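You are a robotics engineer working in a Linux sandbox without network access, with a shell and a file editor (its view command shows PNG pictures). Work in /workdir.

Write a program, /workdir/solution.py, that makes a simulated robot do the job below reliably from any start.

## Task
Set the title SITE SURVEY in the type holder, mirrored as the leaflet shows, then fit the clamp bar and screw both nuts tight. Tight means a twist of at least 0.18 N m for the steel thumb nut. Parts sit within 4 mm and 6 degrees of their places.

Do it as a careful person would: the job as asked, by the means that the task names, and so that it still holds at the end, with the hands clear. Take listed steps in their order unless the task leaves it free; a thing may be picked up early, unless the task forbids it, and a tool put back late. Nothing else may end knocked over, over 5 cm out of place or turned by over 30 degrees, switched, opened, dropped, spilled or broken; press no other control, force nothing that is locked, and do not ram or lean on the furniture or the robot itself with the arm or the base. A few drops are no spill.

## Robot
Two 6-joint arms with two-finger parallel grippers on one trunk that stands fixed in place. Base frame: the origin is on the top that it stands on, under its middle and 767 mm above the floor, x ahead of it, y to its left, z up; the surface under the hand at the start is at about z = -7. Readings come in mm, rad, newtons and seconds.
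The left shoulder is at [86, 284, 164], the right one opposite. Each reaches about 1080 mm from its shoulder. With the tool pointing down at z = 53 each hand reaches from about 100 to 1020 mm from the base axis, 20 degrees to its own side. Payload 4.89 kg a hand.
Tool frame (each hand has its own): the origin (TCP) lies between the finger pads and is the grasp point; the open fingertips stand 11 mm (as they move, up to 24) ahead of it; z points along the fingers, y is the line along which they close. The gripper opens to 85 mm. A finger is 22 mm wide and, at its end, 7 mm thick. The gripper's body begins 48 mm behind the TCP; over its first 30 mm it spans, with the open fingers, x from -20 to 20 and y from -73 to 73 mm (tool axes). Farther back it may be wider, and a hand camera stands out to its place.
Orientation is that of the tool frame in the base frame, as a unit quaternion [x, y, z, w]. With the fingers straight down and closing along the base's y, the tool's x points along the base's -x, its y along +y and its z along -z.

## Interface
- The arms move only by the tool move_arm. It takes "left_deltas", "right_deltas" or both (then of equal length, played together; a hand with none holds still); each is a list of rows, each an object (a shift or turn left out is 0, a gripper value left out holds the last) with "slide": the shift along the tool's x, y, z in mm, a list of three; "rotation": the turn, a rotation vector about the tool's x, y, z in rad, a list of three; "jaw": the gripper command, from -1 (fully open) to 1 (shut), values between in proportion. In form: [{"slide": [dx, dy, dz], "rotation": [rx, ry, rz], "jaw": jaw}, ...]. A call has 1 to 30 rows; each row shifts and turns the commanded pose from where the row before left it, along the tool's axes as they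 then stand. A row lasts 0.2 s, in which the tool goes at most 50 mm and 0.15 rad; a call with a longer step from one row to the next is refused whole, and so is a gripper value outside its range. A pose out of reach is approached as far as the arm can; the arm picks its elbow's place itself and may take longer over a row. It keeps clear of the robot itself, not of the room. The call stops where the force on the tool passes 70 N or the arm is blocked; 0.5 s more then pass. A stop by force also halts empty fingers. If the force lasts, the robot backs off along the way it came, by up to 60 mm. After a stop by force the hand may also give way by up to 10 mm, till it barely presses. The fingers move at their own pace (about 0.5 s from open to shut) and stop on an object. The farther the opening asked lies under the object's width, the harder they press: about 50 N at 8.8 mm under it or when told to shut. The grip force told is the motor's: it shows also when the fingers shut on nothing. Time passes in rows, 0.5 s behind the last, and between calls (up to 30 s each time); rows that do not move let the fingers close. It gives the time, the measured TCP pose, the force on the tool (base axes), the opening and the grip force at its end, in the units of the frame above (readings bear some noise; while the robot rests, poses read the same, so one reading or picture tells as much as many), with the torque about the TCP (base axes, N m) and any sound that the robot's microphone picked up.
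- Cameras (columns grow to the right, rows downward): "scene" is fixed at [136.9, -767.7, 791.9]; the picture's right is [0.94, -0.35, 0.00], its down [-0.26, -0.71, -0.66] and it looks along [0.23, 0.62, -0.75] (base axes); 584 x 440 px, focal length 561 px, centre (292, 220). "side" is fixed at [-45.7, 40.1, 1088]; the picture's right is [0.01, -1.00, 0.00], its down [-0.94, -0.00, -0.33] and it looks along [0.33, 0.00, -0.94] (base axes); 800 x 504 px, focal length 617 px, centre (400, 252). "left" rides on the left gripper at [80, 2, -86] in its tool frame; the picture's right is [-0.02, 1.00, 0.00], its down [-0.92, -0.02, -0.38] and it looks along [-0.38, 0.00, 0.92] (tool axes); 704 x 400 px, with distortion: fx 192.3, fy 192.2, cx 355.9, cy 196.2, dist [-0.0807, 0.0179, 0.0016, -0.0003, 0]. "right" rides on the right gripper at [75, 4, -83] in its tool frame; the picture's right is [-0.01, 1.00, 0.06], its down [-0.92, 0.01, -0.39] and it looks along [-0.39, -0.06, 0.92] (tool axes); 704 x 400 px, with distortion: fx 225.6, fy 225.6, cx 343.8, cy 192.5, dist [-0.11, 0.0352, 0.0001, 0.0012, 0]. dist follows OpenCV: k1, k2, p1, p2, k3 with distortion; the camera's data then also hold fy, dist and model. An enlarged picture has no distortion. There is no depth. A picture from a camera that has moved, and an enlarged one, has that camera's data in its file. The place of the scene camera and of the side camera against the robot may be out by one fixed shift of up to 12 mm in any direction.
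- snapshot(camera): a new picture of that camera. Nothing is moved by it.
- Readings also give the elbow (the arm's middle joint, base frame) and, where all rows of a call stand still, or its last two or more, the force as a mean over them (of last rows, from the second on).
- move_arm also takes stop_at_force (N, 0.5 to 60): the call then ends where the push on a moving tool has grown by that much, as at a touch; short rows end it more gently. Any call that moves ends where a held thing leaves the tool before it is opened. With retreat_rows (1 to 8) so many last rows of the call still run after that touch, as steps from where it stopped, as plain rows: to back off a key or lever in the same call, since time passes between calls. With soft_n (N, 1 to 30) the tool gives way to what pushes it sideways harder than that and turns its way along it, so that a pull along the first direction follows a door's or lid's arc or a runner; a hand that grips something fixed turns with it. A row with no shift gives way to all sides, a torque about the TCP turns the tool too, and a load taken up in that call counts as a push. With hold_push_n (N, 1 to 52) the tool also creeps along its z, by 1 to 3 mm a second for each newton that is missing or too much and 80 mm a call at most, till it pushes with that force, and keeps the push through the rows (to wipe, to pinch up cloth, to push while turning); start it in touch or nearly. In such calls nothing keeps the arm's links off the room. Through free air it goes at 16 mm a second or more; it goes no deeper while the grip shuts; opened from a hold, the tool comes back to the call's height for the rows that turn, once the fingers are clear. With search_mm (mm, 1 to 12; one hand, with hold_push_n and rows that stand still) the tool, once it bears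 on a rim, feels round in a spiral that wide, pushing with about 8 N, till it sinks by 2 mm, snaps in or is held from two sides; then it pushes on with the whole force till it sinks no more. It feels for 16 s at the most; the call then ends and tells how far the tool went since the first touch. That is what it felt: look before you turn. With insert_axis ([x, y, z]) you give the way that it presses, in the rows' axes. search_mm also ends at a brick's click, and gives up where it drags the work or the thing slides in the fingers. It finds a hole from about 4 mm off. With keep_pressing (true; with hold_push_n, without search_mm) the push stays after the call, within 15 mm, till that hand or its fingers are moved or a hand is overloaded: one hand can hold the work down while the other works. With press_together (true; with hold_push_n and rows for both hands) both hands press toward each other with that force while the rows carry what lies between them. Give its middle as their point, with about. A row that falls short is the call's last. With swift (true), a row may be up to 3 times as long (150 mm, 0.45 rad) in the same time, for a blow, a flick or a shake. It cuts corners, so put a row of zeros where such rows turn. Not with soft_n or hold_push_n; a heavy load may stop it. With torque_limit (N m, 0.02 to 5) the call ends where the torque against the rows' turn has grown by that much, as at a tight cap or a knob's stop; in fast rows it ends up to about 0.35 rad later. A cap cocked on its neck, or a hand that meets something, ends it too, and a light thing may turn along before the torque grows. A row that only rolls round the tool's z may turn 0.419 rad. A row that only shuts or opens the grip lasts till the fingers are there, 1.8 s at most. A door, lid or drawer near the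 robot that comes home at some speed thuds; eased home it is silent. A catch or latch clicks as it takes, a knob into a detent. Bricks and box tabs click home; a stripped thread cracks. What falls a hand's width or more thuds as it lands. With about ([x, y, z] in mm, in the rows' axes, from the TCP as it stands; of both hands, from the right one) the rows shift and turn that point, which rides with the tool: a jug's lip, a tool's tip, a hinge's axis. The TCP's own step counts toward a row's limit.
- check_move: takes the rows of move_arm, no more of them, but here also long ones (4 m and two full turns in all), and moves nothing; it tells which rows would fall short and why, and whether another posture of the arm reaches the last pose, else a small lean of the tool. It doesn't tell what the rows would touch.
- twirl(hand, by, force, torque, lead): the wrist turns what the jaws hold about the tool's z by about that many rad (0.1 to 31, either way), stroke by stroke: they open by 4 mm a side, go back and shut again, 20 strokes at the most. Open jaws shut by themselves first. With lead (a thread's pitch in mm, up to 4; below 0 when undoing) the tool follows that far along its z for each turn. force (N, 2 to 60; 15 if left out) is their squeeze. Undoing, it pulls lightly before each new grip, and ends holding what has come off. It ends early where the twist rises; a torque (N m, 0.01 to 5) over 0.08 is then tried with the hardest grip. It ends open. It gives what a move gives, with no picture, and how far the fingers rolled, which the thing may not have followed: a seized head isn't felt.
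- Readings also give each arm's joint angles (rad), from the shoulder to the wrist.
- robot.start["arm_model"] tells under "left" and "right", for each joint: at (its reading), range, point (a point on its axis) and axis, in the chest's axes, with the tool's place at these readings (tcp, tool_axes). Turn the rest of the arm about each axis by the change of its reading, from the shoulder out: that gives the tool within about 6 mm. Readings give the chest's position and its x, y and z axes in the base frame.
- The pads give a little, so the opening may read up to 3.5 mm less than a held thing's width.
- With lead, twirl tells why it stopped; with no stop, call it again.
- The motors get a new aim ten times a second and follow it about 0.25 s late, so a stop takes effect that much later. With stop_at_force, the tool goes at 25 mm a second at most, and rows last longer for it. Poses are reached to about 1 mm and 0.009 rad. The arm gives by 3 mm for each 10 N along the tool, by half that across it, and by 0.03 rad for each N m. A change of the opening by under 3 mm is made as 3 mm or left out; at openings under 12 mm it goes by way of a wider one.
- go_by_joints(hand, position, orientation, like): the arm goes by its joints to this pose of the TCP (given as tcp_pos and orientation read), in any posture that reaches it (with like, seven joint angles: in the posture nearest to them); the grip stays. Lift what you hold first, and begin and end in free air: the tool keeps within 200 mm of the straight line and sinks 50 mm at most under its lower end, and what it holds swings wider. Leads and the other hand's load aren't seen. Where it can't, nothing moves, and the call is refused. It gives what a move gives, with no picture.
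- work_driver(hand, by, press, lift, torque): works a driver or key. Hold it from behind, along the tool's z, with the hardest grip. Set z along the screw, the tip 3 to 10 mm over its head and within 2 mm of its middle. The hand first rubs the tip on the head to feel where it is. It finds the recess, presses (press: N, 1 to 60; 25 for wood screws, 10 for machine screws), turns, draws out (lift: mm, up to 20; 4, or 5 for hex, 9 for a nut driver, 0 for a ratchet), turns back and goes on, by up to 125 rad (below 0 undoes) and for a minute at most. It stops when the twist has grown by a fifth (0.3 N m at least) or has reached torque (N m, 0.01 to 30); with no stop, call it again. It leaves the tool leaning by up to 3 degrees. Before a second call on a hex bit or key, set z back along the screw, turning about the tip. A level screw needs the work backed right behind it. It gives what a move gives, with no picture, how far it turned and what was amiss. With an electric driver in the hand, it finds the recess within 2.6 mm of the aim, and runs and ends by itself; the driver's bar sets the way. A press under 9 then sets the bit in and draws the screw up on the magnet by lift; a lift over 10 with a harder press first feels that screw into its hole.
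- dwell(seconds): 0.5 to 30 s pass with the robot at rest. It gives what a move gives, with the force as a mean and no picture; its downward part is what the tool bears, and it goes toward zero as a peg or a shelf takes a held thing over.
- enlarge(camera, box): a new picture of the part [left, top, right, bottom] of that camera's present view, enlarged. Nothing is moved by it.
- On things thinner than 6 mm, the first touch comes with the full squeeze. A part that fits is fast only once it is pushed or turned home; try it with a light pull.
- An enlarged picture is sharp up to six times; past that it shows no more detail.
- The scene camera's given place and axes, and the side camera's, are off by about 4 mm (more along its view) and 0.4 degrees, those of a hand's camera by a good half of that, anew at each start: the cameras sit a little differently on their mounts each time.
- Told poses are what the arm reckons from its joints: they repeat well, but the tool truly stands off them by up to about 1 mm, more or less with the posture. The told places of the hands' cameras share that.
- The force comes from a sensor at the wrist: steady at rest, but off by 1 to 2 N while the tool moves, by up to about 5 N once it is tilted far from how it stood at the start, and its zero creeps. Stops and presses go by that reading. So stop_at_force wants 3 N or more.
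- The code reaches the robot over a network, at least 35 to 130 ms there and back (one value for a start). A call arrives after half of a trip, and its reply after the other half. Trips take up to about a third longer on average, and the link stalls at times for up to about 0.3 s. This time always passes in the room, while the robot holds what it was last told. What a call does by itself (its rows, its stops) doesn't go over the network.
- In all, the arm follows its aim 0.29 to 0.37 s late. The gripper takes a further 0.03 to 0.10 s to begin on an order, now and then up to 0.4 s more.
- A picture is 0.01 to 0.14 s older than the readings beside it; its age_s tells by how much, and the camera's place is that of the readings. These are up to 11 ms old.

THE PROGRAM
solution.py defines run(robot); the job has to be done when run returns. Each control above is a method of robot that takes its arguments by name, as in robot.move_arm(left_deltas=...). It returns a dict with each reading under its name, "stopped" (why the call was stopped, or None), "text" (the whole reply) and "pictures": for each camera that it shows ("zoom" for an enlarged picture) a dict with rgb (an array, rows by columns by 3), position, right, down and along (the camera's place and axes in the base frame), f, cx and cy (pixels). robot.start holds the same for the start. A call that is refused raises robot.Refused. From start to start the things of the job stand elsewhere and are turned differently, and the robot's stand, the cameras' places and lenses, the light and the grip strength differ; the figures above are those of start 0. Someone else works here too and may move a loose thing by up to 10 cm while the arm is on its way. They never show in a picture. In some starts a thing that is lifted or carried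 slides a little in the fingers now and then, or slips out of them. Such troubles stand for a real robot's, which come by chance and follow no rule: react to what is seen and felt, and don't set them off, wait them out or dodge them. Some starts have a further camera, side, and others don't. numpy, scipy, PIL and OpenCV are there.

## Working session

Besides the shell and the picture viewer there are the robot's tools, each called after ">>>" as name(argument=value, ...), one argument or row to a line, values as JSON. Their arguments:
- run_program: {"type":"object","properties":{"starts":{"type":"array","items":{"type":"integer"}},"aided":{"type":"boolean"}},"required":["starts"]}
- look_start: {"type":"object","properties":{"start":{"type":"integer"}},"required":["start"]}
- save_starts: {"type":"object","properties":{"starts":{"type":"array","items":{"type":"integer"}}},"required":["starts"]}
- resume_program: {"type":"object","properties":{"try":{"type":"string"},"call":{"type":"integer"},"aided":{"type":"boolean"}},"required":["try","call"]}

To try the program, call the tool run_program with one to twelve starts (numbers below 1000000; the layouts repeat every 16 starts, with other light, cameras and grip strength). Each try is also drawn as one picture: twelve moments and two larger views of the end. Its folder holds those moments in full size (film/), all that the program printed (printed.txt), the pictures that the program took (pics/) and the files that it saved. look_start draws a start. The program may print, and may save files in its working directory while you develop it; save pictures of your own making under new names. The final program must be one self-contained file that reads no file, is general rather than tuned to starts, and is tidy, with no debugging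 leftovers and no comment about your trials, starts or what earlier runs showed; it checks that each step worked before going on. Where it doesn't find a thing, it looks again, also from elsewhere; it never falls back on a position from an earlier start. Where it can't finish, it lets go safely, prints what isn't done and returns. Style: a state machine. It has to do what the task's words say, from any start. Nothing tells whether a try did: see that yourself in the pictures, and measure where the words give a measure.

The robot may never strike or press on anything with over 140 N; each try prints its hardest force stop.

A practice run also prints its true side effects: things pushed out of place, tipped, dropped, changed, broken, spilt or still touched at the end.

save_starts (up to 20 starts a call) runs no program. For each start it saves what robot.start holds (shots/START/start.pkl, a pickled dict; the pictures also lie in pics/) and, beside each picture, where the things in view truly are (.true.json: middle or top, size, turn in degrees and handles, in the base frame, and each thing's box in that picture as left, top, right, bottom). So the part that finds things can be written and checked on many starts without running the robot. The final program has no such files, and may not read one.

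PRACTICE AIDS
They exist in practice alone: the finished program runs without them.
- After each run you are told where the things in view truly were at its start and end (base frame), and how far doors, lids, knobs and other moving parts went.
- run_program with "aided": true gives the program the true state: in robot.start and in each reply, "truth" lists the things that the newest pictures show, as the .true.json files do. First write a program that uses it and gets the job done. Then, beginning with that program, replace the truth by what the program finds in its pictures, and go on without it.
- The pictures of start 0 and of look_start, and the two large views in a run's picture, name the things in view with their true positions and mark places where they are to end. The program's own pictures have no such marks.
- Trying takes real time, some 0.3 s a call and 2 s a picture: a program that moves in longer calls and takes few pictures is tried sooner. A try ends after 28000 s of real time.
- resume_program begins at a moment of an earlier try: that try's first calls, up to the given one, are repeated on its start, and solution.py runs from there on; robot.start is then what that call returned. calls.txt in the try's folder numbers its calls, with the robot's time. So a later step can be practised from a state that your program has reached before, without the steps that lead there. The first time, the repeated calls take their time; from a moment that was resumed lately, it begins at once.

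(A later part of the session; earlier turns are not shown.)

```bash
cd /workdir/runs/016_start3; n=$(grep -n "fell short" trace.txt | head -1 | cut -d: -f1); sed -n "$((n-6)),$((n+2))p" trace.txt | cut -c1-260; echo; awk '/SET_PIECE 3 /,/CHOOSE 4/' trace.txt | cut -c1-190; grep " track " trace.txt | sed -n 9,80p | cut -c9-110 | tr -s ' '
```

```text
 386.5 PICK 6 call 314 cpu 64
 386.5   grasp 'U' at [181.7 285.9   2.8] yaw 11.8 up [ 0. -0.  1.] sc 0.966 score 0.89 left rest [0. 0. 1.] lean 24 roll 5 play 14 room 11.95 rough 0.06
 389.2     mv l 7 [207.9 289.   61.5] err [-0.14 -2.29  1.77  0.8  -0.37  0.11] F [-1.8 -1.1  0. ]
 389.2    locate #54 [97] 'U' at [182.6 286.9   2.8] yaw 11.8 up [-0.  0.  1.] sc 0.966 score 0.83 [ 1.07  0.79 -0.    0.    0.    0.05]
 389.2   track #55 [97] 'U' 0.83 [ 1.07  0.79 -0.   -0.    0.    0.05] 0.41
 390.3   call 318 move_arm left hand out of reach, approached as far as the arm can: row 1 (row 1: the arm would meet the robot's body; short by 17.0 mm and 0.017 rad)
 390.3 !! PICK: the left arm fell short of its goal.
 390.3 RECOVER 6 call 318 cpu 64
 391.5     grip 38.10 38.10

 313.2 SET_PIECE 3 call 260 cpu 62
 318.7     mv r 23 [336.9  35.7  84.3] err [-0.95 -0.19  0.72  0.45  0.01 -0.17] F [ 0.6 -0.3 -0.5] off [-40.94   0.69  44.45]
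 318.7    locate #37 [86] 'holder' at [348.9  27.3   8.1] yaw 0.9 up [ 0. -0.  1.] sc 0.966 score 0.64 [-0.01 -0.12  0.    0.    0.    0.02]
 318.7   track #38 [86] 'holder' 0.64 [-0.01 -0.13 -0.03  0.    0.    0.02]
 320.0     mv r 1 [375.2  33.5  71.8] err [ 0.34  1.01  0.03 -0.35  0.23 -0.26] F [-0.4  0.4 -1.1] off [-2.52 -2.51 32.  ]
 320.0   track #39 [87] 'E' 0.98 [ 0.29  0.48 -0.19 -0.17  0.54 -0.12] 0.22
 321.9     mv r 5 [376.5  34.3  51.6] err [-0.02 -0.37  0.3  -0.18  0.03  0.32] F [-1.2  0.  -0.2] off [-0.69 -1.08 11.65]
 324.1     mv r 7 [376.2  35.5  41.7] err [-0.29  0.02 -0.55 -0.18  0.03 -0.14] F [-0.2 -0.1 -0.3] off [-0.97  0.18  1.75]
 325.1     mv r 1 [378.   35.2  40.5] err [ 0.2   0.05  0.05  0.4  -0.19 -0.02] F [-0.6 -0.8 -0.7] off [0.68 0.21 0.53]
 326.4     grip 29.29 29.10
 327.9     mv r 4 [377.8  35.2  86.2] err [-0.11 -0.28 -0.7  -0.   -0.    0.  ] F [-0.1 -0.4 -0.4]
 327.9 VERIFY 3 call 270 cpu 62
 327.9   track #40 [88] 'E' 0.99 [ 0.1  -0.04  0.01 -0.02 -0.04 -0.12] 0.37
 327.9 CHOOSE 4 call 271 cpu 62
 track #30 [81] 'T' 0.93 [ 1.33 -0.98 -0. -0. 0. 0.15] 0.26
 track #32 [82] 'holder' 0.61 [ 0. -0.06 -0.03 0. 0. -0.02]
 track #33 [83] 'T' 0.94 [ 0.03 0.43 -0.31 0.13 0.66 0.08] 0.20
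 track #34 [84] 'T' 1.00 [-0.35 -0.04 0.01 0.01 0.01 0.13] 0.38
 track #36 [85] 'E' 0.89 [ 0.19 -0.38 -0. -0. 0. -0.46] 0.23
 track #38 [86] 'holder' 0.64 [-0.01 -0.13 -0.03 0. 0. 0.02]
 track #39 [87] 'E' 0.98 [ 0.29 0.48 -0.19 -0.17 0.54 -0.12] 0.22
 track #40 [88] 'E' 0.99 [ 0.1 -0.04 0.01 -0.02 -0.04 -0.12] 0.37
 track #42 [89] ' ' 0.87 [ 0.23 0.35 0. 0. -0. -0.16] 0.00
 track #44 [90] 'holder' 0.60 [ 1.24 -0.85 0. -0. -0. 0.3 ]
 track #46 [91] ' ' 0.81 [-0.66 0.26 1.43 0. 0. -0. ] 0.00
 track #48 [92] ' ' 0.64 [-0.25 -0.1 0.05 -0.04 0.02 0.11] 0.00
 track #49 [93] 'S' 0.90 [-0.13 0.14 -0. 0. -0. 0.24] 0.33
 track #51 [94] 'holder' 0.61 [-0.17 -0.48 0.02 -0. -0. -0.09]
 track #52 [95] 'S' 0.94 [ 0.53 0.21 0.03 -0.04 -0.19 0.09] 0.34
 track #53 [96] 'S' 0.92 [ 0.15 -0.01 0.03 -0.1 -0.02 0.21] 0.35
 track #55 [97] 'U' 0.83 [ 1.07 0.79 -0. -0. 0. 0.05] 0.41
 track #59 [104] 'U' 0.90 [-0.96 0.36 0. -0. -0. -0.15] 0.50
 track #61 [105] 'U' 0.82 [ 0.55 0.88 -0.81 -0.12 -0.11 -0.24] 0.37
 track #64 [112] 'U' 0.96 [ 0.02 0.49 -0. -0. -0. 0.46] 0.30
 track #66 [113] 'holder' 0.63 [ 0.69 -0.04 -0. 0. -0. 0.17]
 track #67 [114] 'U' 0.94 [ 0.23 0.32 0.15 -0.17 -0.23 0.04] 0.29
 track #69 [115] 'U' 0.90 [-0.23 0.13 -0. -0. 0. 0.39] 0.40
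 track #70 [116] 'R' 0.91 [ 1.19 0.23 -0. -0. -0. 0.23] 0.30
 track #72 [117] 'holder' 0.59 [-0.05 0.22 0. 0. -0. 0.09]
 track #73 [118] 'R' 0.97 [-0.23 0.1 0.17 0.05 -0.05 0.08] 0.26
 track #74 [119] 'R' 0.92 [-0.16 -0.32 0.01 -0.1 -0.02 0.14] 0.40
 track #75 [120] 'V' 0.94 [ 0.1 -0.31 -0. 0. -0. -0.08] 0.35
 track #77 [121] 'holder' 0.52 [-0.54 0.84 -0.03 0. -0. -0.22]
 track #78 [122] 'V' 0.98 [ 0.06 -0.86 0.04 0.21 -0.17 0.04] 0.21
 track #80 [123] 'V' 0.82 [ 0.27 -0.11 0.02 -0.03 -0.05 -0.06] 0.40
 track #82 [124] 'E' 0.86 [ 0.05 -0.06 -0. 0. -0. -0.34] 0.20
 track #84 [125] 'holder' 0.50 [ 0. -0.13 -0.03 0. -0. 0.02]
 track #85 [126] 'E' 0.96 [-0.13 -0.23 -0.13 0.24 -0.12 -0.03] 0.13
 track #86 [127] 'E' 0.94 [ 0.36 0.01 -0.01 0.05 -0.01 -0.12] 0.37
 track #87 [128] 'Y' 0.95 [ 0.08 -0.09 0. 0. -0. -0.17] 0.35
 track #89 [129] 'holder' 0.53 [-0.02 0.32 -0.04 0. -0. 0.14]
 track #91 [130] 'Y' 0.88 [-0.09 0.4 -0.08 0.26 0.2 0.03] 0.26
 track #93 [131] 'Y' 0.88 [-0.06 -0.25 0. 0.12 -0.06 -0.01] 0.39
 track #95 [132, 133] 'bar' 0.87 [ 0.02 0.47 -0. 0.02 -0.01 0.09]
 track #96 [134, 135] 'bar' 1.00 [ 0.14 0.19 -0.91 0.86 -0.29 0.22]
 track #98 [134, 135] 'holder' 0.64 [ 0.18 -1.56 0.08 0. 0. 0.1 ]
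 track #99 [136, 137] 'bar' 0.94 [ 0.36 -0.08 -0.1 -0.2 -0.03 0.08]
 track #100 [138] 'nut' 0.97 [-0.1 0.18 -0. -0. 0. -0.03]
 track #102 [139] 'nut' 0.92 [ 3.28 -0.11 -2.95 -0. -2.43 -0. ]
 track #104 [140] 'nut' 0.77 [ 0.49 -0.76 0.04 -0.04 -0.33 -0.01]
 track #106 [141] 'nut' 0.72 [-1.65 0.68 -0. -0. -0. 0.03]
 track #108 [142] 'nut' 0.84 [ 1.58 -0.36 0.1 -0.1 -1.31 0.01]
 track #110 [143] 'nut' 0.80 [-0.17 -0.08 0. -0.09 -0.57 0. ]
 track #112 [144] 'nut' 0.67 [-0.96 0.38 0. -0. -0. 0.04]
 track #114 [145] 'nut' 0.89 [ 0.71 0.41 0.07 -0.06 -1.19 0. ]
 track #116 [145] 'holder' 0.72 [ 0.54 -0.96 -0.02 -0. 0. 0.13]
 track #117 [146] 'nut' 0.93 [ 0.39 -0.77 0.04 0.02 -0.04 -0.02]
 track #119 [147] 'nut' 0.85 [ 0.38 0.19 -0. 0. -0. 0. ]
 track #121 [148] 'nut' 0.88 [ 3.02 0.99 -2.72 0. -3.7 0. ]
 track #123 [149] 'nut' 0.89 [-1.13 -0.32 -0.05 0.14 0.21 -0. ]
 track #125 [150] 'nut' 0.75 [-0.9 -0.33 0. 0. -0. 0. ]
 track #127 [151] 'nut' 0.82 [ 2.42 0.29 -0.74 -0. -3.97 -0. ]
 track #129 [152] 'nut' 0.88 [ 0.41 0.23 -0.44 0.03 0.05 0. ]
 track #131 [153] 'nut' 0.72 [-1.41 -0.62 0. -0. -0. 0. ]
 track #133 [154] 'nut' 0.78 [ 1.09 -0.04 0.1 -0.04 -2.06 -0. ]
 track #135 [154] 'holder' 0.51 [ 0.44 0.21 0. -0. -0. -1.31]
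 track #137 [155] 'nut' 0.86 [-0.35 0.45 0.04 0.09 -0.92 -0. ]
 track #140 [162] 'nut' 0.91 [ 0.09 -0.06 -0. 0. -0. 0.01]
 track #142 [163] 'nut' 0.81 [ 0.51 -0.42 0.03 0.03 -0.7 -0. ]
 track #144 [163] 'holder' 0.51 [-0.77 0.26 0. -0. 0. -0.15]
 track #145 [164] 'nut' 0.95 [-0.29 1.47 -0.02 0.08 -0.04 0. ]
 track #147 [165, 166, 167, 168, 169] 'holder' 0.46 [-0.38 0.11 -0.04 -0. -0. 0.04]
 track #149 [166] 'S' 0.64 [-0.27 0.2 0.01 -0.15 -0.09 0.07] 0.39
 track #151 [165] 'S' 0.56 [ 0.64 0.17 0.03 -0.26 0.15 0.43] 0.37
 track #153 [169] 'S' 0.77 [-0.23 0.29 0.02 -0.27 -0.02 0.24] 0.25
 track #155 [166] 'I' 0.63 [-0.18 0.26 0.02 -0.1 -0.08 0.04] 0.44
```

```bash
cd /workdir; ls dev runs; wc -l dev/s*_*.py
```

```text
dev:
base0.py
boxes.pkl
build.sh
cache_sv0.pkl
cache_sv13.pkl
cache_sv15.pkl
cache_sv2.pkl
cache_sv21.pkl
cache_sv26.pkl
cache_sv29.pkl
cache_sv3.pkl
cache_sv6.pkl
cache_sv8.pkl
collect.py
ed.py
fit0.py
fix0_left.pkl
fix0_right.pkl
glyph.txt
glyphs.pkl
glyphs2.pkl
ld.py
lib.py
meas_holder.py
mont.py
s0_head.py
s1_parts.py
s2_vision.py
s2b_pieces.py
s2c_survey.py
s3_arm.py
s4_plan.py
s5_bench.py
s6_job.py
sv.py
t1.py
t10.py
t11.py
t12.py
t13.py
t14.py
t15.py
t16.py
t17.py
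t2.py
t3.py
t4.py
t5.py
t6.py
t7.py
t8.py
t9.py
tomo.py
x1.py
x2.py
x3.py
x4.py
x5.py
x_common.py
x_log.py
xv.py

runs:
002_start0
003_start0
004_start0
008_start0
008_start26
008_start29
008_start3
009_start0
010_start0
011_start0
012_start0
013_start1
013_start13
013_start14
013_start15
013_start2
013_start21
013_start6
013_start8
014_start14
015_start1
016_start3
  228 dev/s0_head.py
  132 dev/s1_parts.py
  213 dev/s2_vision.py
  124 dev/s2b_pieces.py
  183 dev/s2c_survey.py
  173 dev/s3_arm.py
  154 dev/s4_plan.py
  355 dev/s5_bench.py
  356 dev/s6_job.py
 1918 total
```

```bash
cd /workdir/dev; cat s0_head.py s1_parts.py
```

```text
"""Sets the title SITE SURVEY in the type holder, fits the clamp bar and tightens both nuts."""

import copy
import itertools
from collections import Counter
from contextlib import suppress
from dataclasses import dataclass, replace
from enum import Enum, auto
from functools import cached_property, lru_cache

import cv2
import numpy as np
from scipy.spatial import cKDTree
from scipy.spatial.transform import Rotation

# ---------------------------------------------------------------- geometry

X, Y, Z = np.eye(3)
DOWN = np.diag([-1.0, 1.0, -1.0])


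def unit(v):
    return v / np.maximum(np.linalg.norm(v, axis=-1, keepdims=True), 1e-9)


def turn(axis, degrees):
    return cv2.Rodrigues(unit(axis) * np.radians(degrees))[0]


def rotvec(rot):
    return Rotation.from_matrix(rot).as_rotvec()


def from_rotvec(v):
    return Rotation.from_rotvec(v).as_matrix()


def degrees_between(a, b):
    """The angle between two directions, or between two rotations."""
    if a.ndim == 2:
        return np.degrees(np.linalg.norm(rotvec(a.T @ b)))
    return np.degrees(np.arccos(np.clip(unit(a) @ unit(b), -1, 1)))


def heading(v):
    return np.degrees(np.arctan2(v[1], v[0]))


def across(v, axis):
    """The part of v that is square to the axis."""
    return v - np.multiply.outer(v @ axis, axis)


def swing(a, b):
    """The shortest rotation that takes direction a to direction b."""
    return turn(np.cross(a, b), degrees_between(a, b))


def grid(step, *spans):
    """All the points that lie whole steps from zero and within the spans."""
    axes = [np.arange(-int(span / step), int(span / step) + 1) * step for span in spans]
    return np.stack(np.meshgrid(*axes, indexing="ij"), -1).reshape(-1, len(spans))


class Pose:
    """A rigid motion: rot holds the axes as columns, pos is the origin."""

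    def __init__(self, rot=np.eye(3), pos=(0, 0, 0)):
        self.rot = np.array(rot, float)
        self.pos = np.array(pos, float)

    def __matmul__(self, other):
        return Pose(self.rot @ other.rot, self(other.pos))

    def __call__(self, points):
        return np.asarray(points, float) @ self.rot.T + self.pos

    def inverse(self):
        return Pose(self.rot.T, -self.pos @ self.rot)

    def shifted(self, by):
        return Pose(self.rot, self.pos + by)

    def backed(self, by):
        return self.shifted(-by * self.rot[:, 2])


class Prism:
    """A convex outline, counter-clockwise, drawn out along z; each side may be bevelled at the top."""

    def __init__(self, outline, bottom, top, bevels=0.0):
        outline = np.array(outline, float)
        along = np.roll(outline, -1, 0) - outline
        self.bevels = np.broadcast_to(bevels, len(outline))
        self.sides = unit(np.c_[along[:, 1], -along[:, 0], np.zeros(len(along))])
        walls, cut = (self.sides[:, :2] * outline).sum(1), self.bevels > 0
        self.normals = np.vstack([self.sides, Z, -Z, unit(self.sides + Z)[cut]])
        self.offsets = np.r_[walls, top, -bottom, (walls + top - self.bevels)[cut] / np.sqrt(2)]
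        self.corners = np.vstack([at_height(outline, bottom), at_height(outline, top)])

    def shifted(self, by):
        low, top = np.split(self.corners + by, 2)
        return Prism(low[:, :2], low[0, 2], top[0, 2], self.bevels)

    def hides(self, points, eye, margin):
        """Which of the points the prism, grown by margin, hides from the eye."""
        room = self.offsets + margin - points @ self.normals.T
        rate = (eye - points) @ self.normals.T
        reach = room / np.where(np.abs(rate) < 1e-9, 1e-9, rate)
        enter = np.where(rate < -1e-9, reach, 0).max(1)
        leave = np.where(rate >= -1e-9, reach, 1).min(1)
        return np.maximum(enter, 0) < leave

    def distance(self, points):
        return (points @ self.normals.T - self.offsets).max(1)

    def edges(self):
        """Each edge as its ends, the normals of its two faces and whether it is on a round wall."""
        sides, bevels = self.sides, self.bevels
        low, top = np.split(self.corners, 2)
        inner = [top[i] - np.linalg.pinv(sides[[i - 1, i]]) @ bevels[[i - 1, i]] for i in range(len(top))]
        for i in range(len(top)):
            side, drop = sides[i - 1], bevels[i - 1] * Z
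            yield low[i - 1], low[i], side, -Z, False
            yield low[i], top[i] - np.maximum(drop, bevels[i] * Z), side, sides[i], side @ sides[i] > 0.85
            yield inner[i - 1], inner[i], side + np.sign(drop), Z, False
            if drop.any():
                yield top[i - 1] - drop, top[i] - drop, side, side + Z, False


def at_height(outline, z):
    return np.c_[outline, np.full(len(outline), z)]


def block(x0, x1, y0, y1, z0, z1, bevels=0.0):
    """A box; its sides count from the one that faces -y."""
    (x0, x1), (y0, y1) = sorted((x0, x1)), sorted((y0, y1))
    return Prism([(x0, y0), (x1, y0), (x1, y1), (x0, y1)], z0, z1, bevels)


def circle(x, y, radius, count=32):
    angles = np.arange(count) * 2 * np.pi / count
    return np.c_[x + radius * np.cos(angles), y + radius * np.sin(angles)]


class Shape:
    """A body made of prisms, with points spread along the edges that a camera can see.

    marks are further level outlines on it, each as (outline, height, +1 if it faces up or -1).
    """

    def __init__(self, prisms, spacing, marks=()):
        self.prisms, self.marks = prisms, marks
        self.corners = np.vstack([prism.corners for prism in prisms])
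        self.middle = (self.corners.min(0) + self.corners.max(0)) / 2
        edges = [edge for prism in prisms for edge in prism.edges()]
        for outline, height, facing in marks:
            ring = at_height(outline, height)
            edges += [(ring[i - 1], ring[i], facing * Z, facing * Z, False) for i in range(len(ring))]
        rows = []
        for a, b, first, second, rounded in edges:
            count = max(1, int(np.linalg.norm(b - a) / spacing + 0.37))
            for t in (np.arange(count) + 0.5) / count:
                rows.append(np.concatenate([a + t * (b - a), unit(b - a), first, second, [rounded]]))
        rows = np.array(rows)
        self.points, self.tangents, self.first, self.second = np.split(rows[:, :12], 4, 1)
        self.rounded = rows[:, 12] > 0

    def seen_from(self, eye):
        """The indices of the edge points that show from the eye."""
        first = ((eye - self.points) * self.first).sum(1) > 0
        second = ((eye - self.points) * self.second).sum(1) > 0
        seen = np.flatnonzero(np.where(self.rounded, first ^ second, first | second))
        for prism in self.prisms:
            seen = seen[~prism.hides(self.points[seen], eye, -0.05)]
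        return seen


@dataclass(eq=False)
class Body:
    """A shape at a place and at a size, with how well it fits the views in which it was found."""

    name: str
    shape: Shape
    pose: Pose
    scale: float = 1.0
    score: float = 0.0
    views: tuple = ()

    def world(self, points):
        return self.pose(np.asarray(points, float) * self.scale)

    def local(self, points):
        return self.pose.inverse()(points) / self.scale

    def at(self, pose):
        return replace(self, pose=pose)

    def turned(self, rot):
        """The body turned about its middle, by a rotation in its own axes."""
        middle = self.shape.middle * self.scale
        return self.at(self.pose @ Pose(rot, middle - rot @ middle))

    def hides(self, points, eye, margin):
        points, eye = self.local(points), self.local(eye)
        return np.any([prism.hides(points, eye, margin) for prism in self.shape.prisms], 0)

    def distance(self, points):
        points = self.local(np.atleast_2d(points))
        return self.scale * np.min([prism.distance(points) for prism in self.shape.prisms], 0)

    @property
    def middle(self):
        return self.world(self.shape.middle)

    @property
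    def up(self):
        """The vertical in the body's own axes."""
        return self.pose.rot[2]

    @property
    def corners(self):
        return self.world(self.shape.corners)

    @property
    def points(self):
        return self.world(self.shape.points)


# ---------------------------------------------------------------- the gripper

PAD_HALF_WIDTH, PAD_LENGTH, PAD_THICKNESS = 11.0, 37.3, 6.6


def tip_ahead(gap):
    """How far the fingertips stand ahead of the TCP; the fingers swing on parallel links."""
    return np.sqrt(57.17 ** 2 - (gap / 2 - 5.44) ** 2) - 32.85


@lru_cache(None)
def gripper_shape(gap):
    tip, half = tip_ahead(gap), gap / 2
    prisms = [block(-20, 20, -73, 73, -78, -46), block(-38, 38, -62, 62, -110, -72),
              block(-54, -28, -16, 16, -120, -84), block(-42, 42, -42, 42, -240, -102)]
    for s in (-1, 1):
        pad = s * half, s * (half + PAD_THICKNESS), tip - PAD_LENGTH
        prisms += [block(-PAD_HALF_WIDTH, PAD_HALF_WIDTH, *pad, tip - 2.5), block(-8.5, 8.5, *pad, tip),
                   block(-8, 8, s * half, s * (half + 13.5), tip - PAD_LENGTH, tip - 5),
                   block(-14, 14, s * (half + 1), s * (half + 36), -48, tip - 35),
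                   block(-19, 19, s * (half + 1), s * min(half + 50, 73), -48, tip - 52)]
    return Shape(prisms, 20.0)


CAMERA_HOUSING = Shape([block(-13, 13, -13, 13, -27, -2), block(-13, 13, 13, 58, -27, -12)], 20.0)


def pads_body(tool, gap):
    """The two finger pads in detail, as a mark for the hand's camera."""
    tip, half, radius, rubber = tip_ahead(gap), gap / 2, 4.9, 1.55
    arc = circle(PAD_HALF_WIDTH - radius, tip - radius, radius, 20)[:6]
    back = [(-PAD_HALF_WIDTH, tip - PAD_LENGTH), (PAD_HALF_WIDTH, tip - PAD_LENGTH)]
    outline = np.vstack([back, arc, arc[::-1] * (-1, 1)])
    layers = [sorted((s * (half + a), s * (half + b)))
              for s in (-1, 1) for a, b in ((0, rubber), (rubber, PAD_THICKNESS))]
    return Body("pads", Shape([Prism(outline, *layer) for layer in layers], 1.5), tool @ Pose(turn(X, 90)))


# ---------------------------------------------------------------- the parts, at their nominal size

FLOOR, LEDGE, FENCE_TOP, STUD_TOP = 11.0, 14.2, 21.3, 28.5
FENCE_Y, STOP_X = 18.5, 81.2
STUDS = np.array([[112.0, -15.0, STUD_TOP], [-112.0, -15.0, STUD_TOP]])
HOLDER = Shape([block(-127.3, 127.3, -31.5, 31.6, 0, FLOOR),
                block(-126.9, 126.9, -31.5, -3.05, FLOOR, LEDGE, (0, 0, 1, 0)),
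                block(-90, 90, FENCE_Y, 31.6, FLOOR, FENCE_TOP, (1, 0, 0, 0)),
                *(block(s * 81.3, s * 89.8, -2.7, FENCE_Y, FLOOR, 20.5) for s in (-1, 1)),
                *(Prism(circle(x, y, 3.03, 16), LEDGE, top, 1.0) for x, y, top in STUDS)], 2.5)

BAR_HALF_WIDTH, BAR_THICKNESS, KNOB_RADIUS, KNOB_TOP = 11.45, 8.0, 6.5, 19.3
BAR_OUTLINE = np.vstack([circle(x * 121, y * (BAR_HALF_WIDTH - 3), 3, 12)[np.arange(3 * i, 3 * i + 4) % 12]
                         for i, (x, y) in enumerate(((1, 1), (-1, 1), (-1, -1), (1, -1)))])
BAR = Shape([Prism(BAR_OUTLINE, 0, BAR_THICKNESS), Prism(circle(0, 0, KNOB_RADIUS, 24), BAR_THICKNESS, KNOB_TOP, 0.8)],
            3.0, [(circle(x, 0, 3.3, 24), BAR_THICKNESS, 1) for x in STUDS[:, 0]])

NUT_RADIUS, NUT_HEIGHT = 11.85, 11.0
NUT = Shape([Prism(circle(0, 0, NUT_RADIUS), 0, NUT_HEIGHT)], 2.0, [(circle(0, 0, 3.18, 32), NUT_HEIGHT, 1)])

TITLE = "SITE SURVEY"
WIDTHS = {"E": 14, "I": 10, "L": 12, "N": 21, "O": 21, "R": 16, "S": 13, "T": 15, "U": 17, "V": 18, "Y": 19, " ": 11}
DEPTH, SHOULDER, FACE, SPACE_HEIGHT = 21.0, 21.85, 23.3, 20.0

# The letters' outlines as they read; each corner is two digits across and two digits up.
GLYPHS = {
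    "E": "0199 9299 9376 9173 8673 8289 4791 4089 4155 6654 6856 7065 7865 7735 7235 7036 6746 4045 4108 8509 "
         "9126 9927 9700 0000 0005 1207 1413 1491 0193",
    "I": "9899 9793 7391 7210 7907 9806 9900 9600 0000 0005 2608 2691 0093 0099",
    "L": "0199 5599 5493 3990 3910 4108 8309 8712 9129 9930 9912 9500 0000 0005 1307 1409 1490 1192 0095",
    "N": "9999 6899 6893 7891 7838 3499 0099 0093 1391 1308 0006 0000 3300 3306 2208 2278 7900 8700 8791 9993",
    "O": "8489 9082 9572 9951 9838 9526 9119 8511 7605 6601 4000 2305 1511 0819 0136 0057 0165 0575 1588 3196 "
         "4999 6897 7595 / 5691 4791 3788 2878 2565 2444 2724 3314 4308 5508 6311 7018 7431 7558 7274 7080 "
         "6586",
    "R": "0099 5899 6995 7690 8279 8364 7852 6643 8908 9905 9900 7000 4342 3441 3408 4406 4600 0000 0005 1208 "
         "1191 0093 / 5389 3390 3450 5151 5653 6058 6267 6177 5886",
    "S": "8996 8873 7974 7586 5491 3891 2987 2583 2477 2871 3567 7656 9148 9740 9932 9721 9414 8105 5900 3000 "
         "0104 0030 0931 1416 1714 3807 5107 6610 7316 7523 7429 6735 2247 0856 0361 0072 0180 0788 1995 3699 "
         "6299",
    "T": "9999 9971 9272 9090 6391 6290 6208 7706 7800 7700 2200 2206 3507 3809 3890 3491 1090 0771 0071 0099",
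    "U": "0099 4699 4594 3491 3431 3622 3917 4513 5410 6412 7115 7621 7929 7990 6793 6699 9999 9994 8890 8828 "
         "8416 7506 6703 5700 3900 2705 1713 1128 1189 1091 0193",
    "V": "9999 9993 9091 5400 4700 4404 0990 0194 0099 4099 4094 3292 3290 5731 8190 7394 7299",
    "Y": "9999 9993 8991 6239 6208 7605 7700 2500 2505 4008 3938 1191 0193 0099 4999 4893 3791 5851 7891 7792 "
         "6893 6799",
}


def glyph(letter, width, height):
    """The letter's outlines at this size, about its middle; a width below zero mirrors it."""
    return [(np.array([divmod(int(corner), 100) for corner in ring.split()]) / 99 - 0.5) * (width, height)
            for ring in GLYPHS[letter].split("/")]


def face_glyph(letter):
    return glyph(letter, 2.25 - WIDTHS[letter], 15.55)


def piece_size(letter):
    return np.array([WIDTHS[letter], DEPTH, SPACE_HEIGHT if letter == " " else SHOULDER])


@lru_cache(None)
def piece_shape(letter):
    """A type piece: x across the letter, y toward its head, z from the foot up to the face."""
    width, depth, height = piece_size(letter) - (0.12, 0, 0)
    marks = [(ring, FACE, 1) for ring in face_glyph(letter)] if letter in GLYPHS else []
    return Shape([block(-width / 2, width / 2, -depth / 2, depth / 2, 0, height, 0.3)], 1.2, marks)


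def shape_of(name):
    return {"bar": BAR, "nut": NUT}.get(name) or piece_shape(name)


def words_for(name):
    return {"bar": "clamp bar", "nut": "thumb nut", " ": "space"}.get(name, f"letter {name}")


# What goes where on the holder, in the order of the work. Mirrored, the title runs from +x to -x.
SEATS = [(letter, np.array([STOP_X - end + WIDTHS[letter] / 2, FENCE_Y - DEPTH / 2, FLOOR]))
         for letter, end in zip(TITLE, np.cumsum([WIDTHS[letter] for letter in TITLE]))]
SEATS += [("bar", np.r_[STUDS.mean(0)[:2], LEDGE])]
SEATS += [("nut", np.r_[stud[:2], LEDGE + BAR_THICKNESS]) for stud in STUDS]


@lru_cache(None)
def holder_with_row(count):
    """The holder with the first pieces of the title in it."""
    prisms, marks = list(HOLDER.prisms), []
    for letter, place in SEATS[:count]:
        prisms += [prism.shifted(place) for prism in piece_shape(letter).prisms]
        marks += [(ring + place[:2], z + place[2], facing) for ring, z, facing in piece_shape(letter).marks]
    return Shape(prisms, 2.5, marks)
```

```bash
cd /workdir/dev; cat s2_vision.py
```

```text
# ---------------------------------------------------------------- pictures and edge fitting


def camera_pose(picture):
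    axes = np.c_[picture["right"], picture["down"], picture["along"]]
    return Pose(from_rotvec(rotvec(axes)), picture["position"])


class View:
    """An enlarged picture of a hand's camera, with the hand that stands in it."""

    def __init__(self, picture, tool, mount, gap):
        self.rgb, self.f = picture["rgb"], picture["f"]
        self.centre = np.array([picture["cx"], picture["cy"]]) - 0.5
        self.tool, self.pose = tool, tool @ mount
        self.eye = self.pose.pos
        self.screens = [Body("hand", gripper_shape(round(gap)), tool)]

    def reduced(self, point, pixels_per_mm):
        """The same view with no more than this resolution at the point."""
        factor = min(1.0, pixels_per_mm / self.pixels_per_mm(point))
        view = copy.copy(self)
        for cached in ("smooth", "grain", "structure"):
            view.__dict__.pop(cached, None)
        view.rgb = cv2.resize(self.rgb, None, fx=factor, fy=factor, interpolation=cv2.INTER_AREA)
        view.f, view.centre = self.f * factor, (self.centre + 0.5) * factor - 0.5
        return view

    @cached_property
    def smooth(self):
        return cv2.GaussianBlur(np.sqrt(self.rgb.astype(np.float32) + 10), (0, 0), 0.9)

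    @cached_property
    def grain(self):
        """The step in colour that an edge has to exceed."""
        steps = np.linalg.norm(self.smooth[::3, 2:] - self.smooth[::3, :-2], axis=2)
        return max(0.12, 2.5 * float(np.median(steps)))

    @cached_property
    def structure(self):
        """The products xx, xy and yy of the colour gradient at each pixel."""
        dx, dy = (cv2.Sobel(self.smooth, cv2.CV_32F, *order, scale=0.25) for order in ((1, 0), (0, 1)))
        return cv2.GaussianBlur(np.dstack([(dx * dx).sum(2), (dx * dy).sum(2), (dy * dy).sum(2)]), (0, 0), 1)

    def project(self, points):
        local = (points - self.eye) @ self.pose.rot
        return self.centre + self.f * local[..., :2] / np.maximum(local[..., 2:], 1)

    def rays(self, pixels):
        return unit(at_height((np.atleast_2d(pixels) - self.centre) / self.f, 1.0) @ self.pose.rot.T)

    def on_level(self, pixels, z):
        rays = self.rays(pixels)
        return self.eye + rays * (z - self.eye[2]) / np.minimum(rays[:, 2:], -0.05)

    def pixels_per_mm(self, point):
        return self.f / max((point - self.eye) @ self.pose.rot[:, 2], 30)

    def shows(self, points, others=()):
        pixels = self.project(points)
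        shown = np.all((pixels > 3) & (pixels < np.array(self.rgb.shape[1::-1]) - 4), 1)
        for body in (*self.screens, *others):
            shown[shown] = ~body.hides(points[shown], self.eye, 0.7)
        return shown

    def edge_support(self, pixels, directions):
        """From 0 to 1, how clearly an edge that runs this way in space shows at each pixel."""
        local = directions @ self.pose.rot
        u, v = (self.f * local[..., i] - (pixels[..., i] - self.centre[i]) * local[..., 2] for i in (0, 1))
        xx, xy, yy = cv2.split(sample(self.structure, pixels))
        along = (u * u * xx + 2 * u * v * xy + v * v * yy) / (u * u + v * v + 1e-6)
        return np.maximum(xx + yy - 6 * along, 0) / (xx + yy + (1.5 * self.grain) ** 2)


def sample(image, pixels):
    """The image's values at a two-dimensional array of pixels."""
    pixels = pixels.astype(np.float32)
    return cv2.remap(image, pixels[..., 0], pixels[..., 1], cv2.INTER_LINEAR, borderMode=cv2.BORDER_REPLICATE)


def showing(view, body, others):
    """The body's edge points that show in the view, and their directions."""
    seen = body.shape.seen_from(body.local(view.eye))
    points = body.world(body.shape.points[seen])
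    shown = view.shows(points, others)
    return points[shown], body.shape.tangents[seen[shown]] @ body.pose.rot.T


def seek(guesses, views, step, spans, others=()):
    """Shifts each guess over a grid in its own axes; returns the one that the edges support best."""
    views = [view.reduced(guesses[0].pose.pos, 2.5 / step) for view in views]
    results = []
    for body in guesses:
        shifts = grid(step, *spans) @ body.pose.rot.T
        total, count = np.zeros(len(shifts)), 0
        for view in views:
            points, directions = showing(view, body, others)
            if len(points):
                pick = np.linspace(0, len(points) - 1, min(len(points), 150)).astype(int)
                pixels = view.project(points[pick] + shifts[:, None])
                total += view.edge_support(pixels, directions[pick]).mean(1) * len(points)
                count += len(points)
        results.append(body.at(body.pose.shifted(shifts[total.argmax()])))
        results[-1].score = total.max() / max(count, 20)
    return best_of(results)


def search(body, views, step, spans, angles, others=()):
    """Seeks the body within the spans (mm) along its own axes and the angles (degrees) about them."""
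    squares = np.square(body.shape.corners - body.shape.middle)
    steps = 1.3 * step / np.sqrt((squares.sum(1, keepdims=True) - squares).max(0))
    turns = from_rotvec(grid(1, *(np.radians(angles) / steps + 0.5)) * steps)
    return seek([body.turned(rot) for rot in turns], views, step, spans, others)


def best_of(bodies):
    return max(bodies, key=lambda body: body.score)


def match_edges(view, body, reach, others):
    """Seeks the body's edges within reach (mm) of where they should show.

    Returns the edge points that were found, the normals of the planes through the eye and the
    found edges, and how many points should show.
    """
    points, directions = showing(view, body, others)
    if not len(points):
        return points, points, 0
    pixels = view.project(points)
    along = unit(view.project(points + 0.1 * directions) - pixels)
    sideways = np.c_[-along[:, 1], along[:, 0]]
    span = reach * view.pixels_per_mm(points.mean(0)) + 1
    offsets = np.arange(-int(span) - 2, int(span) + 3)
    lines = pixels[:, None] + offsets[None, :, None] * sideways[:, None]
    profile = np.mean([sample(view.smooth, lines + k * along[:, None]) for k in (-2, 0, 2)], 0)
    step = np.linalg.norm(profile[:, 2:] - profile[:, :-2], axis=2)
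    left, peak, right, offsets = step[:, :-2], step[:, 1:-1], step[:, 2:], offsets[2:-2]
    merit = ((peak >= left) & (peak > right) & (peak > view.grain)) * np.sqrt(peak)
    merit = merit * np.exp(-(offsets / span) ** 2)
    found = np.flatnonzero(merit.max(1) > 0)
    best = found, merit.argmax(1)[found]
    bend = np.minimum(left[best] - 2 * peak[best] + right[best], -1e-6)
    shift = offsets[best[1]] + 0.5 * (left[best] - right[best]) / bend
    edge = pixels[found] + shift[:, None] * sideways[found]
    return points[found], unit(np.cross(view.rays(edge), view.rays(edge + along[found]))), len(points)


def fit(body, views, reaches, slack, others=()):
    """Moves the body onto the edges in the views, in rounds of shrinking reach.

    slack is how far it may be out: along and about its own axes (mm, degrees) and in size.
    The score of the result is the share of its edge points that lie on an edge.
    """
    stiffness = 1 / np.square(np.r_[slack[:3], np.radians(slack[3:6]), slack[6]] + 1e-7)
    moved = np.zeros(7)
    body = body.at(body.pose)
    for reach in reaches:
        rows, misses, expected = [], [], 0
        for view in views:
            points, normals, count = match_edges(view, body, reach, others)
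            local, normal = body.local(points), normals @ body.pose.rot
            rows.append(np.c_[normal, body.scale * np.cross(local, normal), (local * normal).sum(1)])
            misses.append((normals * (points - view.eye)).sum(1))
            expected += count
        rows, misses, change = np.vstack(rows), np.concatenate(misses), np.zeros(7)
        for _ in range(4):
            weighted = rows.T * 4 / (1 + ((misses + rows @ change) / (0.4 * reach)) ** 2)
            change = -np.linalg.solve(weighted @ rows + np.diag(stiffness), weighted @ misses + stiffness * moved)
        moved += change
        body.pose = body.pose @ Pose(from_rotvec(change[3:6]), change[:3])
        body.scale += change[6]
        body.score = np.count_nonzero(np.abs(misses + rows @ change) < 0.7 * reach) / max(expected, 20)
    return body


FINE = (0.8, 0.6, 0.4, 0.35)


def locate(body, views, spans, angles, others=(), growth=0.0):
    """Finds the body within the spans and angles, from coarse to fine."""
    spans, angles = np.array(spans, float), np.array(angles, float)
    slack = (*np.minimum(spans, 3), *np.minimum(angles, 5), growth)
    coarse = search(body, views, np.clip(spans.max() / 5, 1.0, 2.0), spans, angles, others)
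    starts = [coarse, fit(coarse, views, (2.0, 1.5, 1.0), slack, others)]
    starts = [seek([start], views, 0.6, np.minimum(spans, 1.9), others) for start in starts]
    return best_of([fit(start, views, FINE, slack, others) for start in starts])


def track(body, views, slack, spans, angles, others=()):
    """The body about where it was expected, unless it clearly fits better farther off."""
    near = fit(seek([body], views, 0.5, slack[:3], others), views, FINE, (*slack, 0), others)
    if near.score > 0.9:
        return near
    far = locate(body, views, spans, angles, others)
    return far if far.score > near.score + 0.06 else near


def levelled(body):
    """The body set square, if it all but stands on one of its faces."""
    face = np.round(body.up)
    return body.turned(swing(face, body.up)) if degrees_between(face, body.up) < 3 else body


def true_mount(views, gap):
    """Where the camera truly sits on the tool, judged by the finger pads in its views."""
    for view in views:
        view.screens = []
    told = pads_body(views[0].tool, gap)
    starts = [seek([told], views, 0.7, (4.5, 5.5, 4.5)), told]
    seen = best_of([fit(start, views, (1.0, 0.7, 0.5, 0.3, 0.3), (5, 5, 5, 0.3, 0.3, 0.3, 0)) for start in starts])
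    return views[0].tool.inverse() @ told.pose @ seen.pose.inverse() @ views[0].pose, seen.score
```

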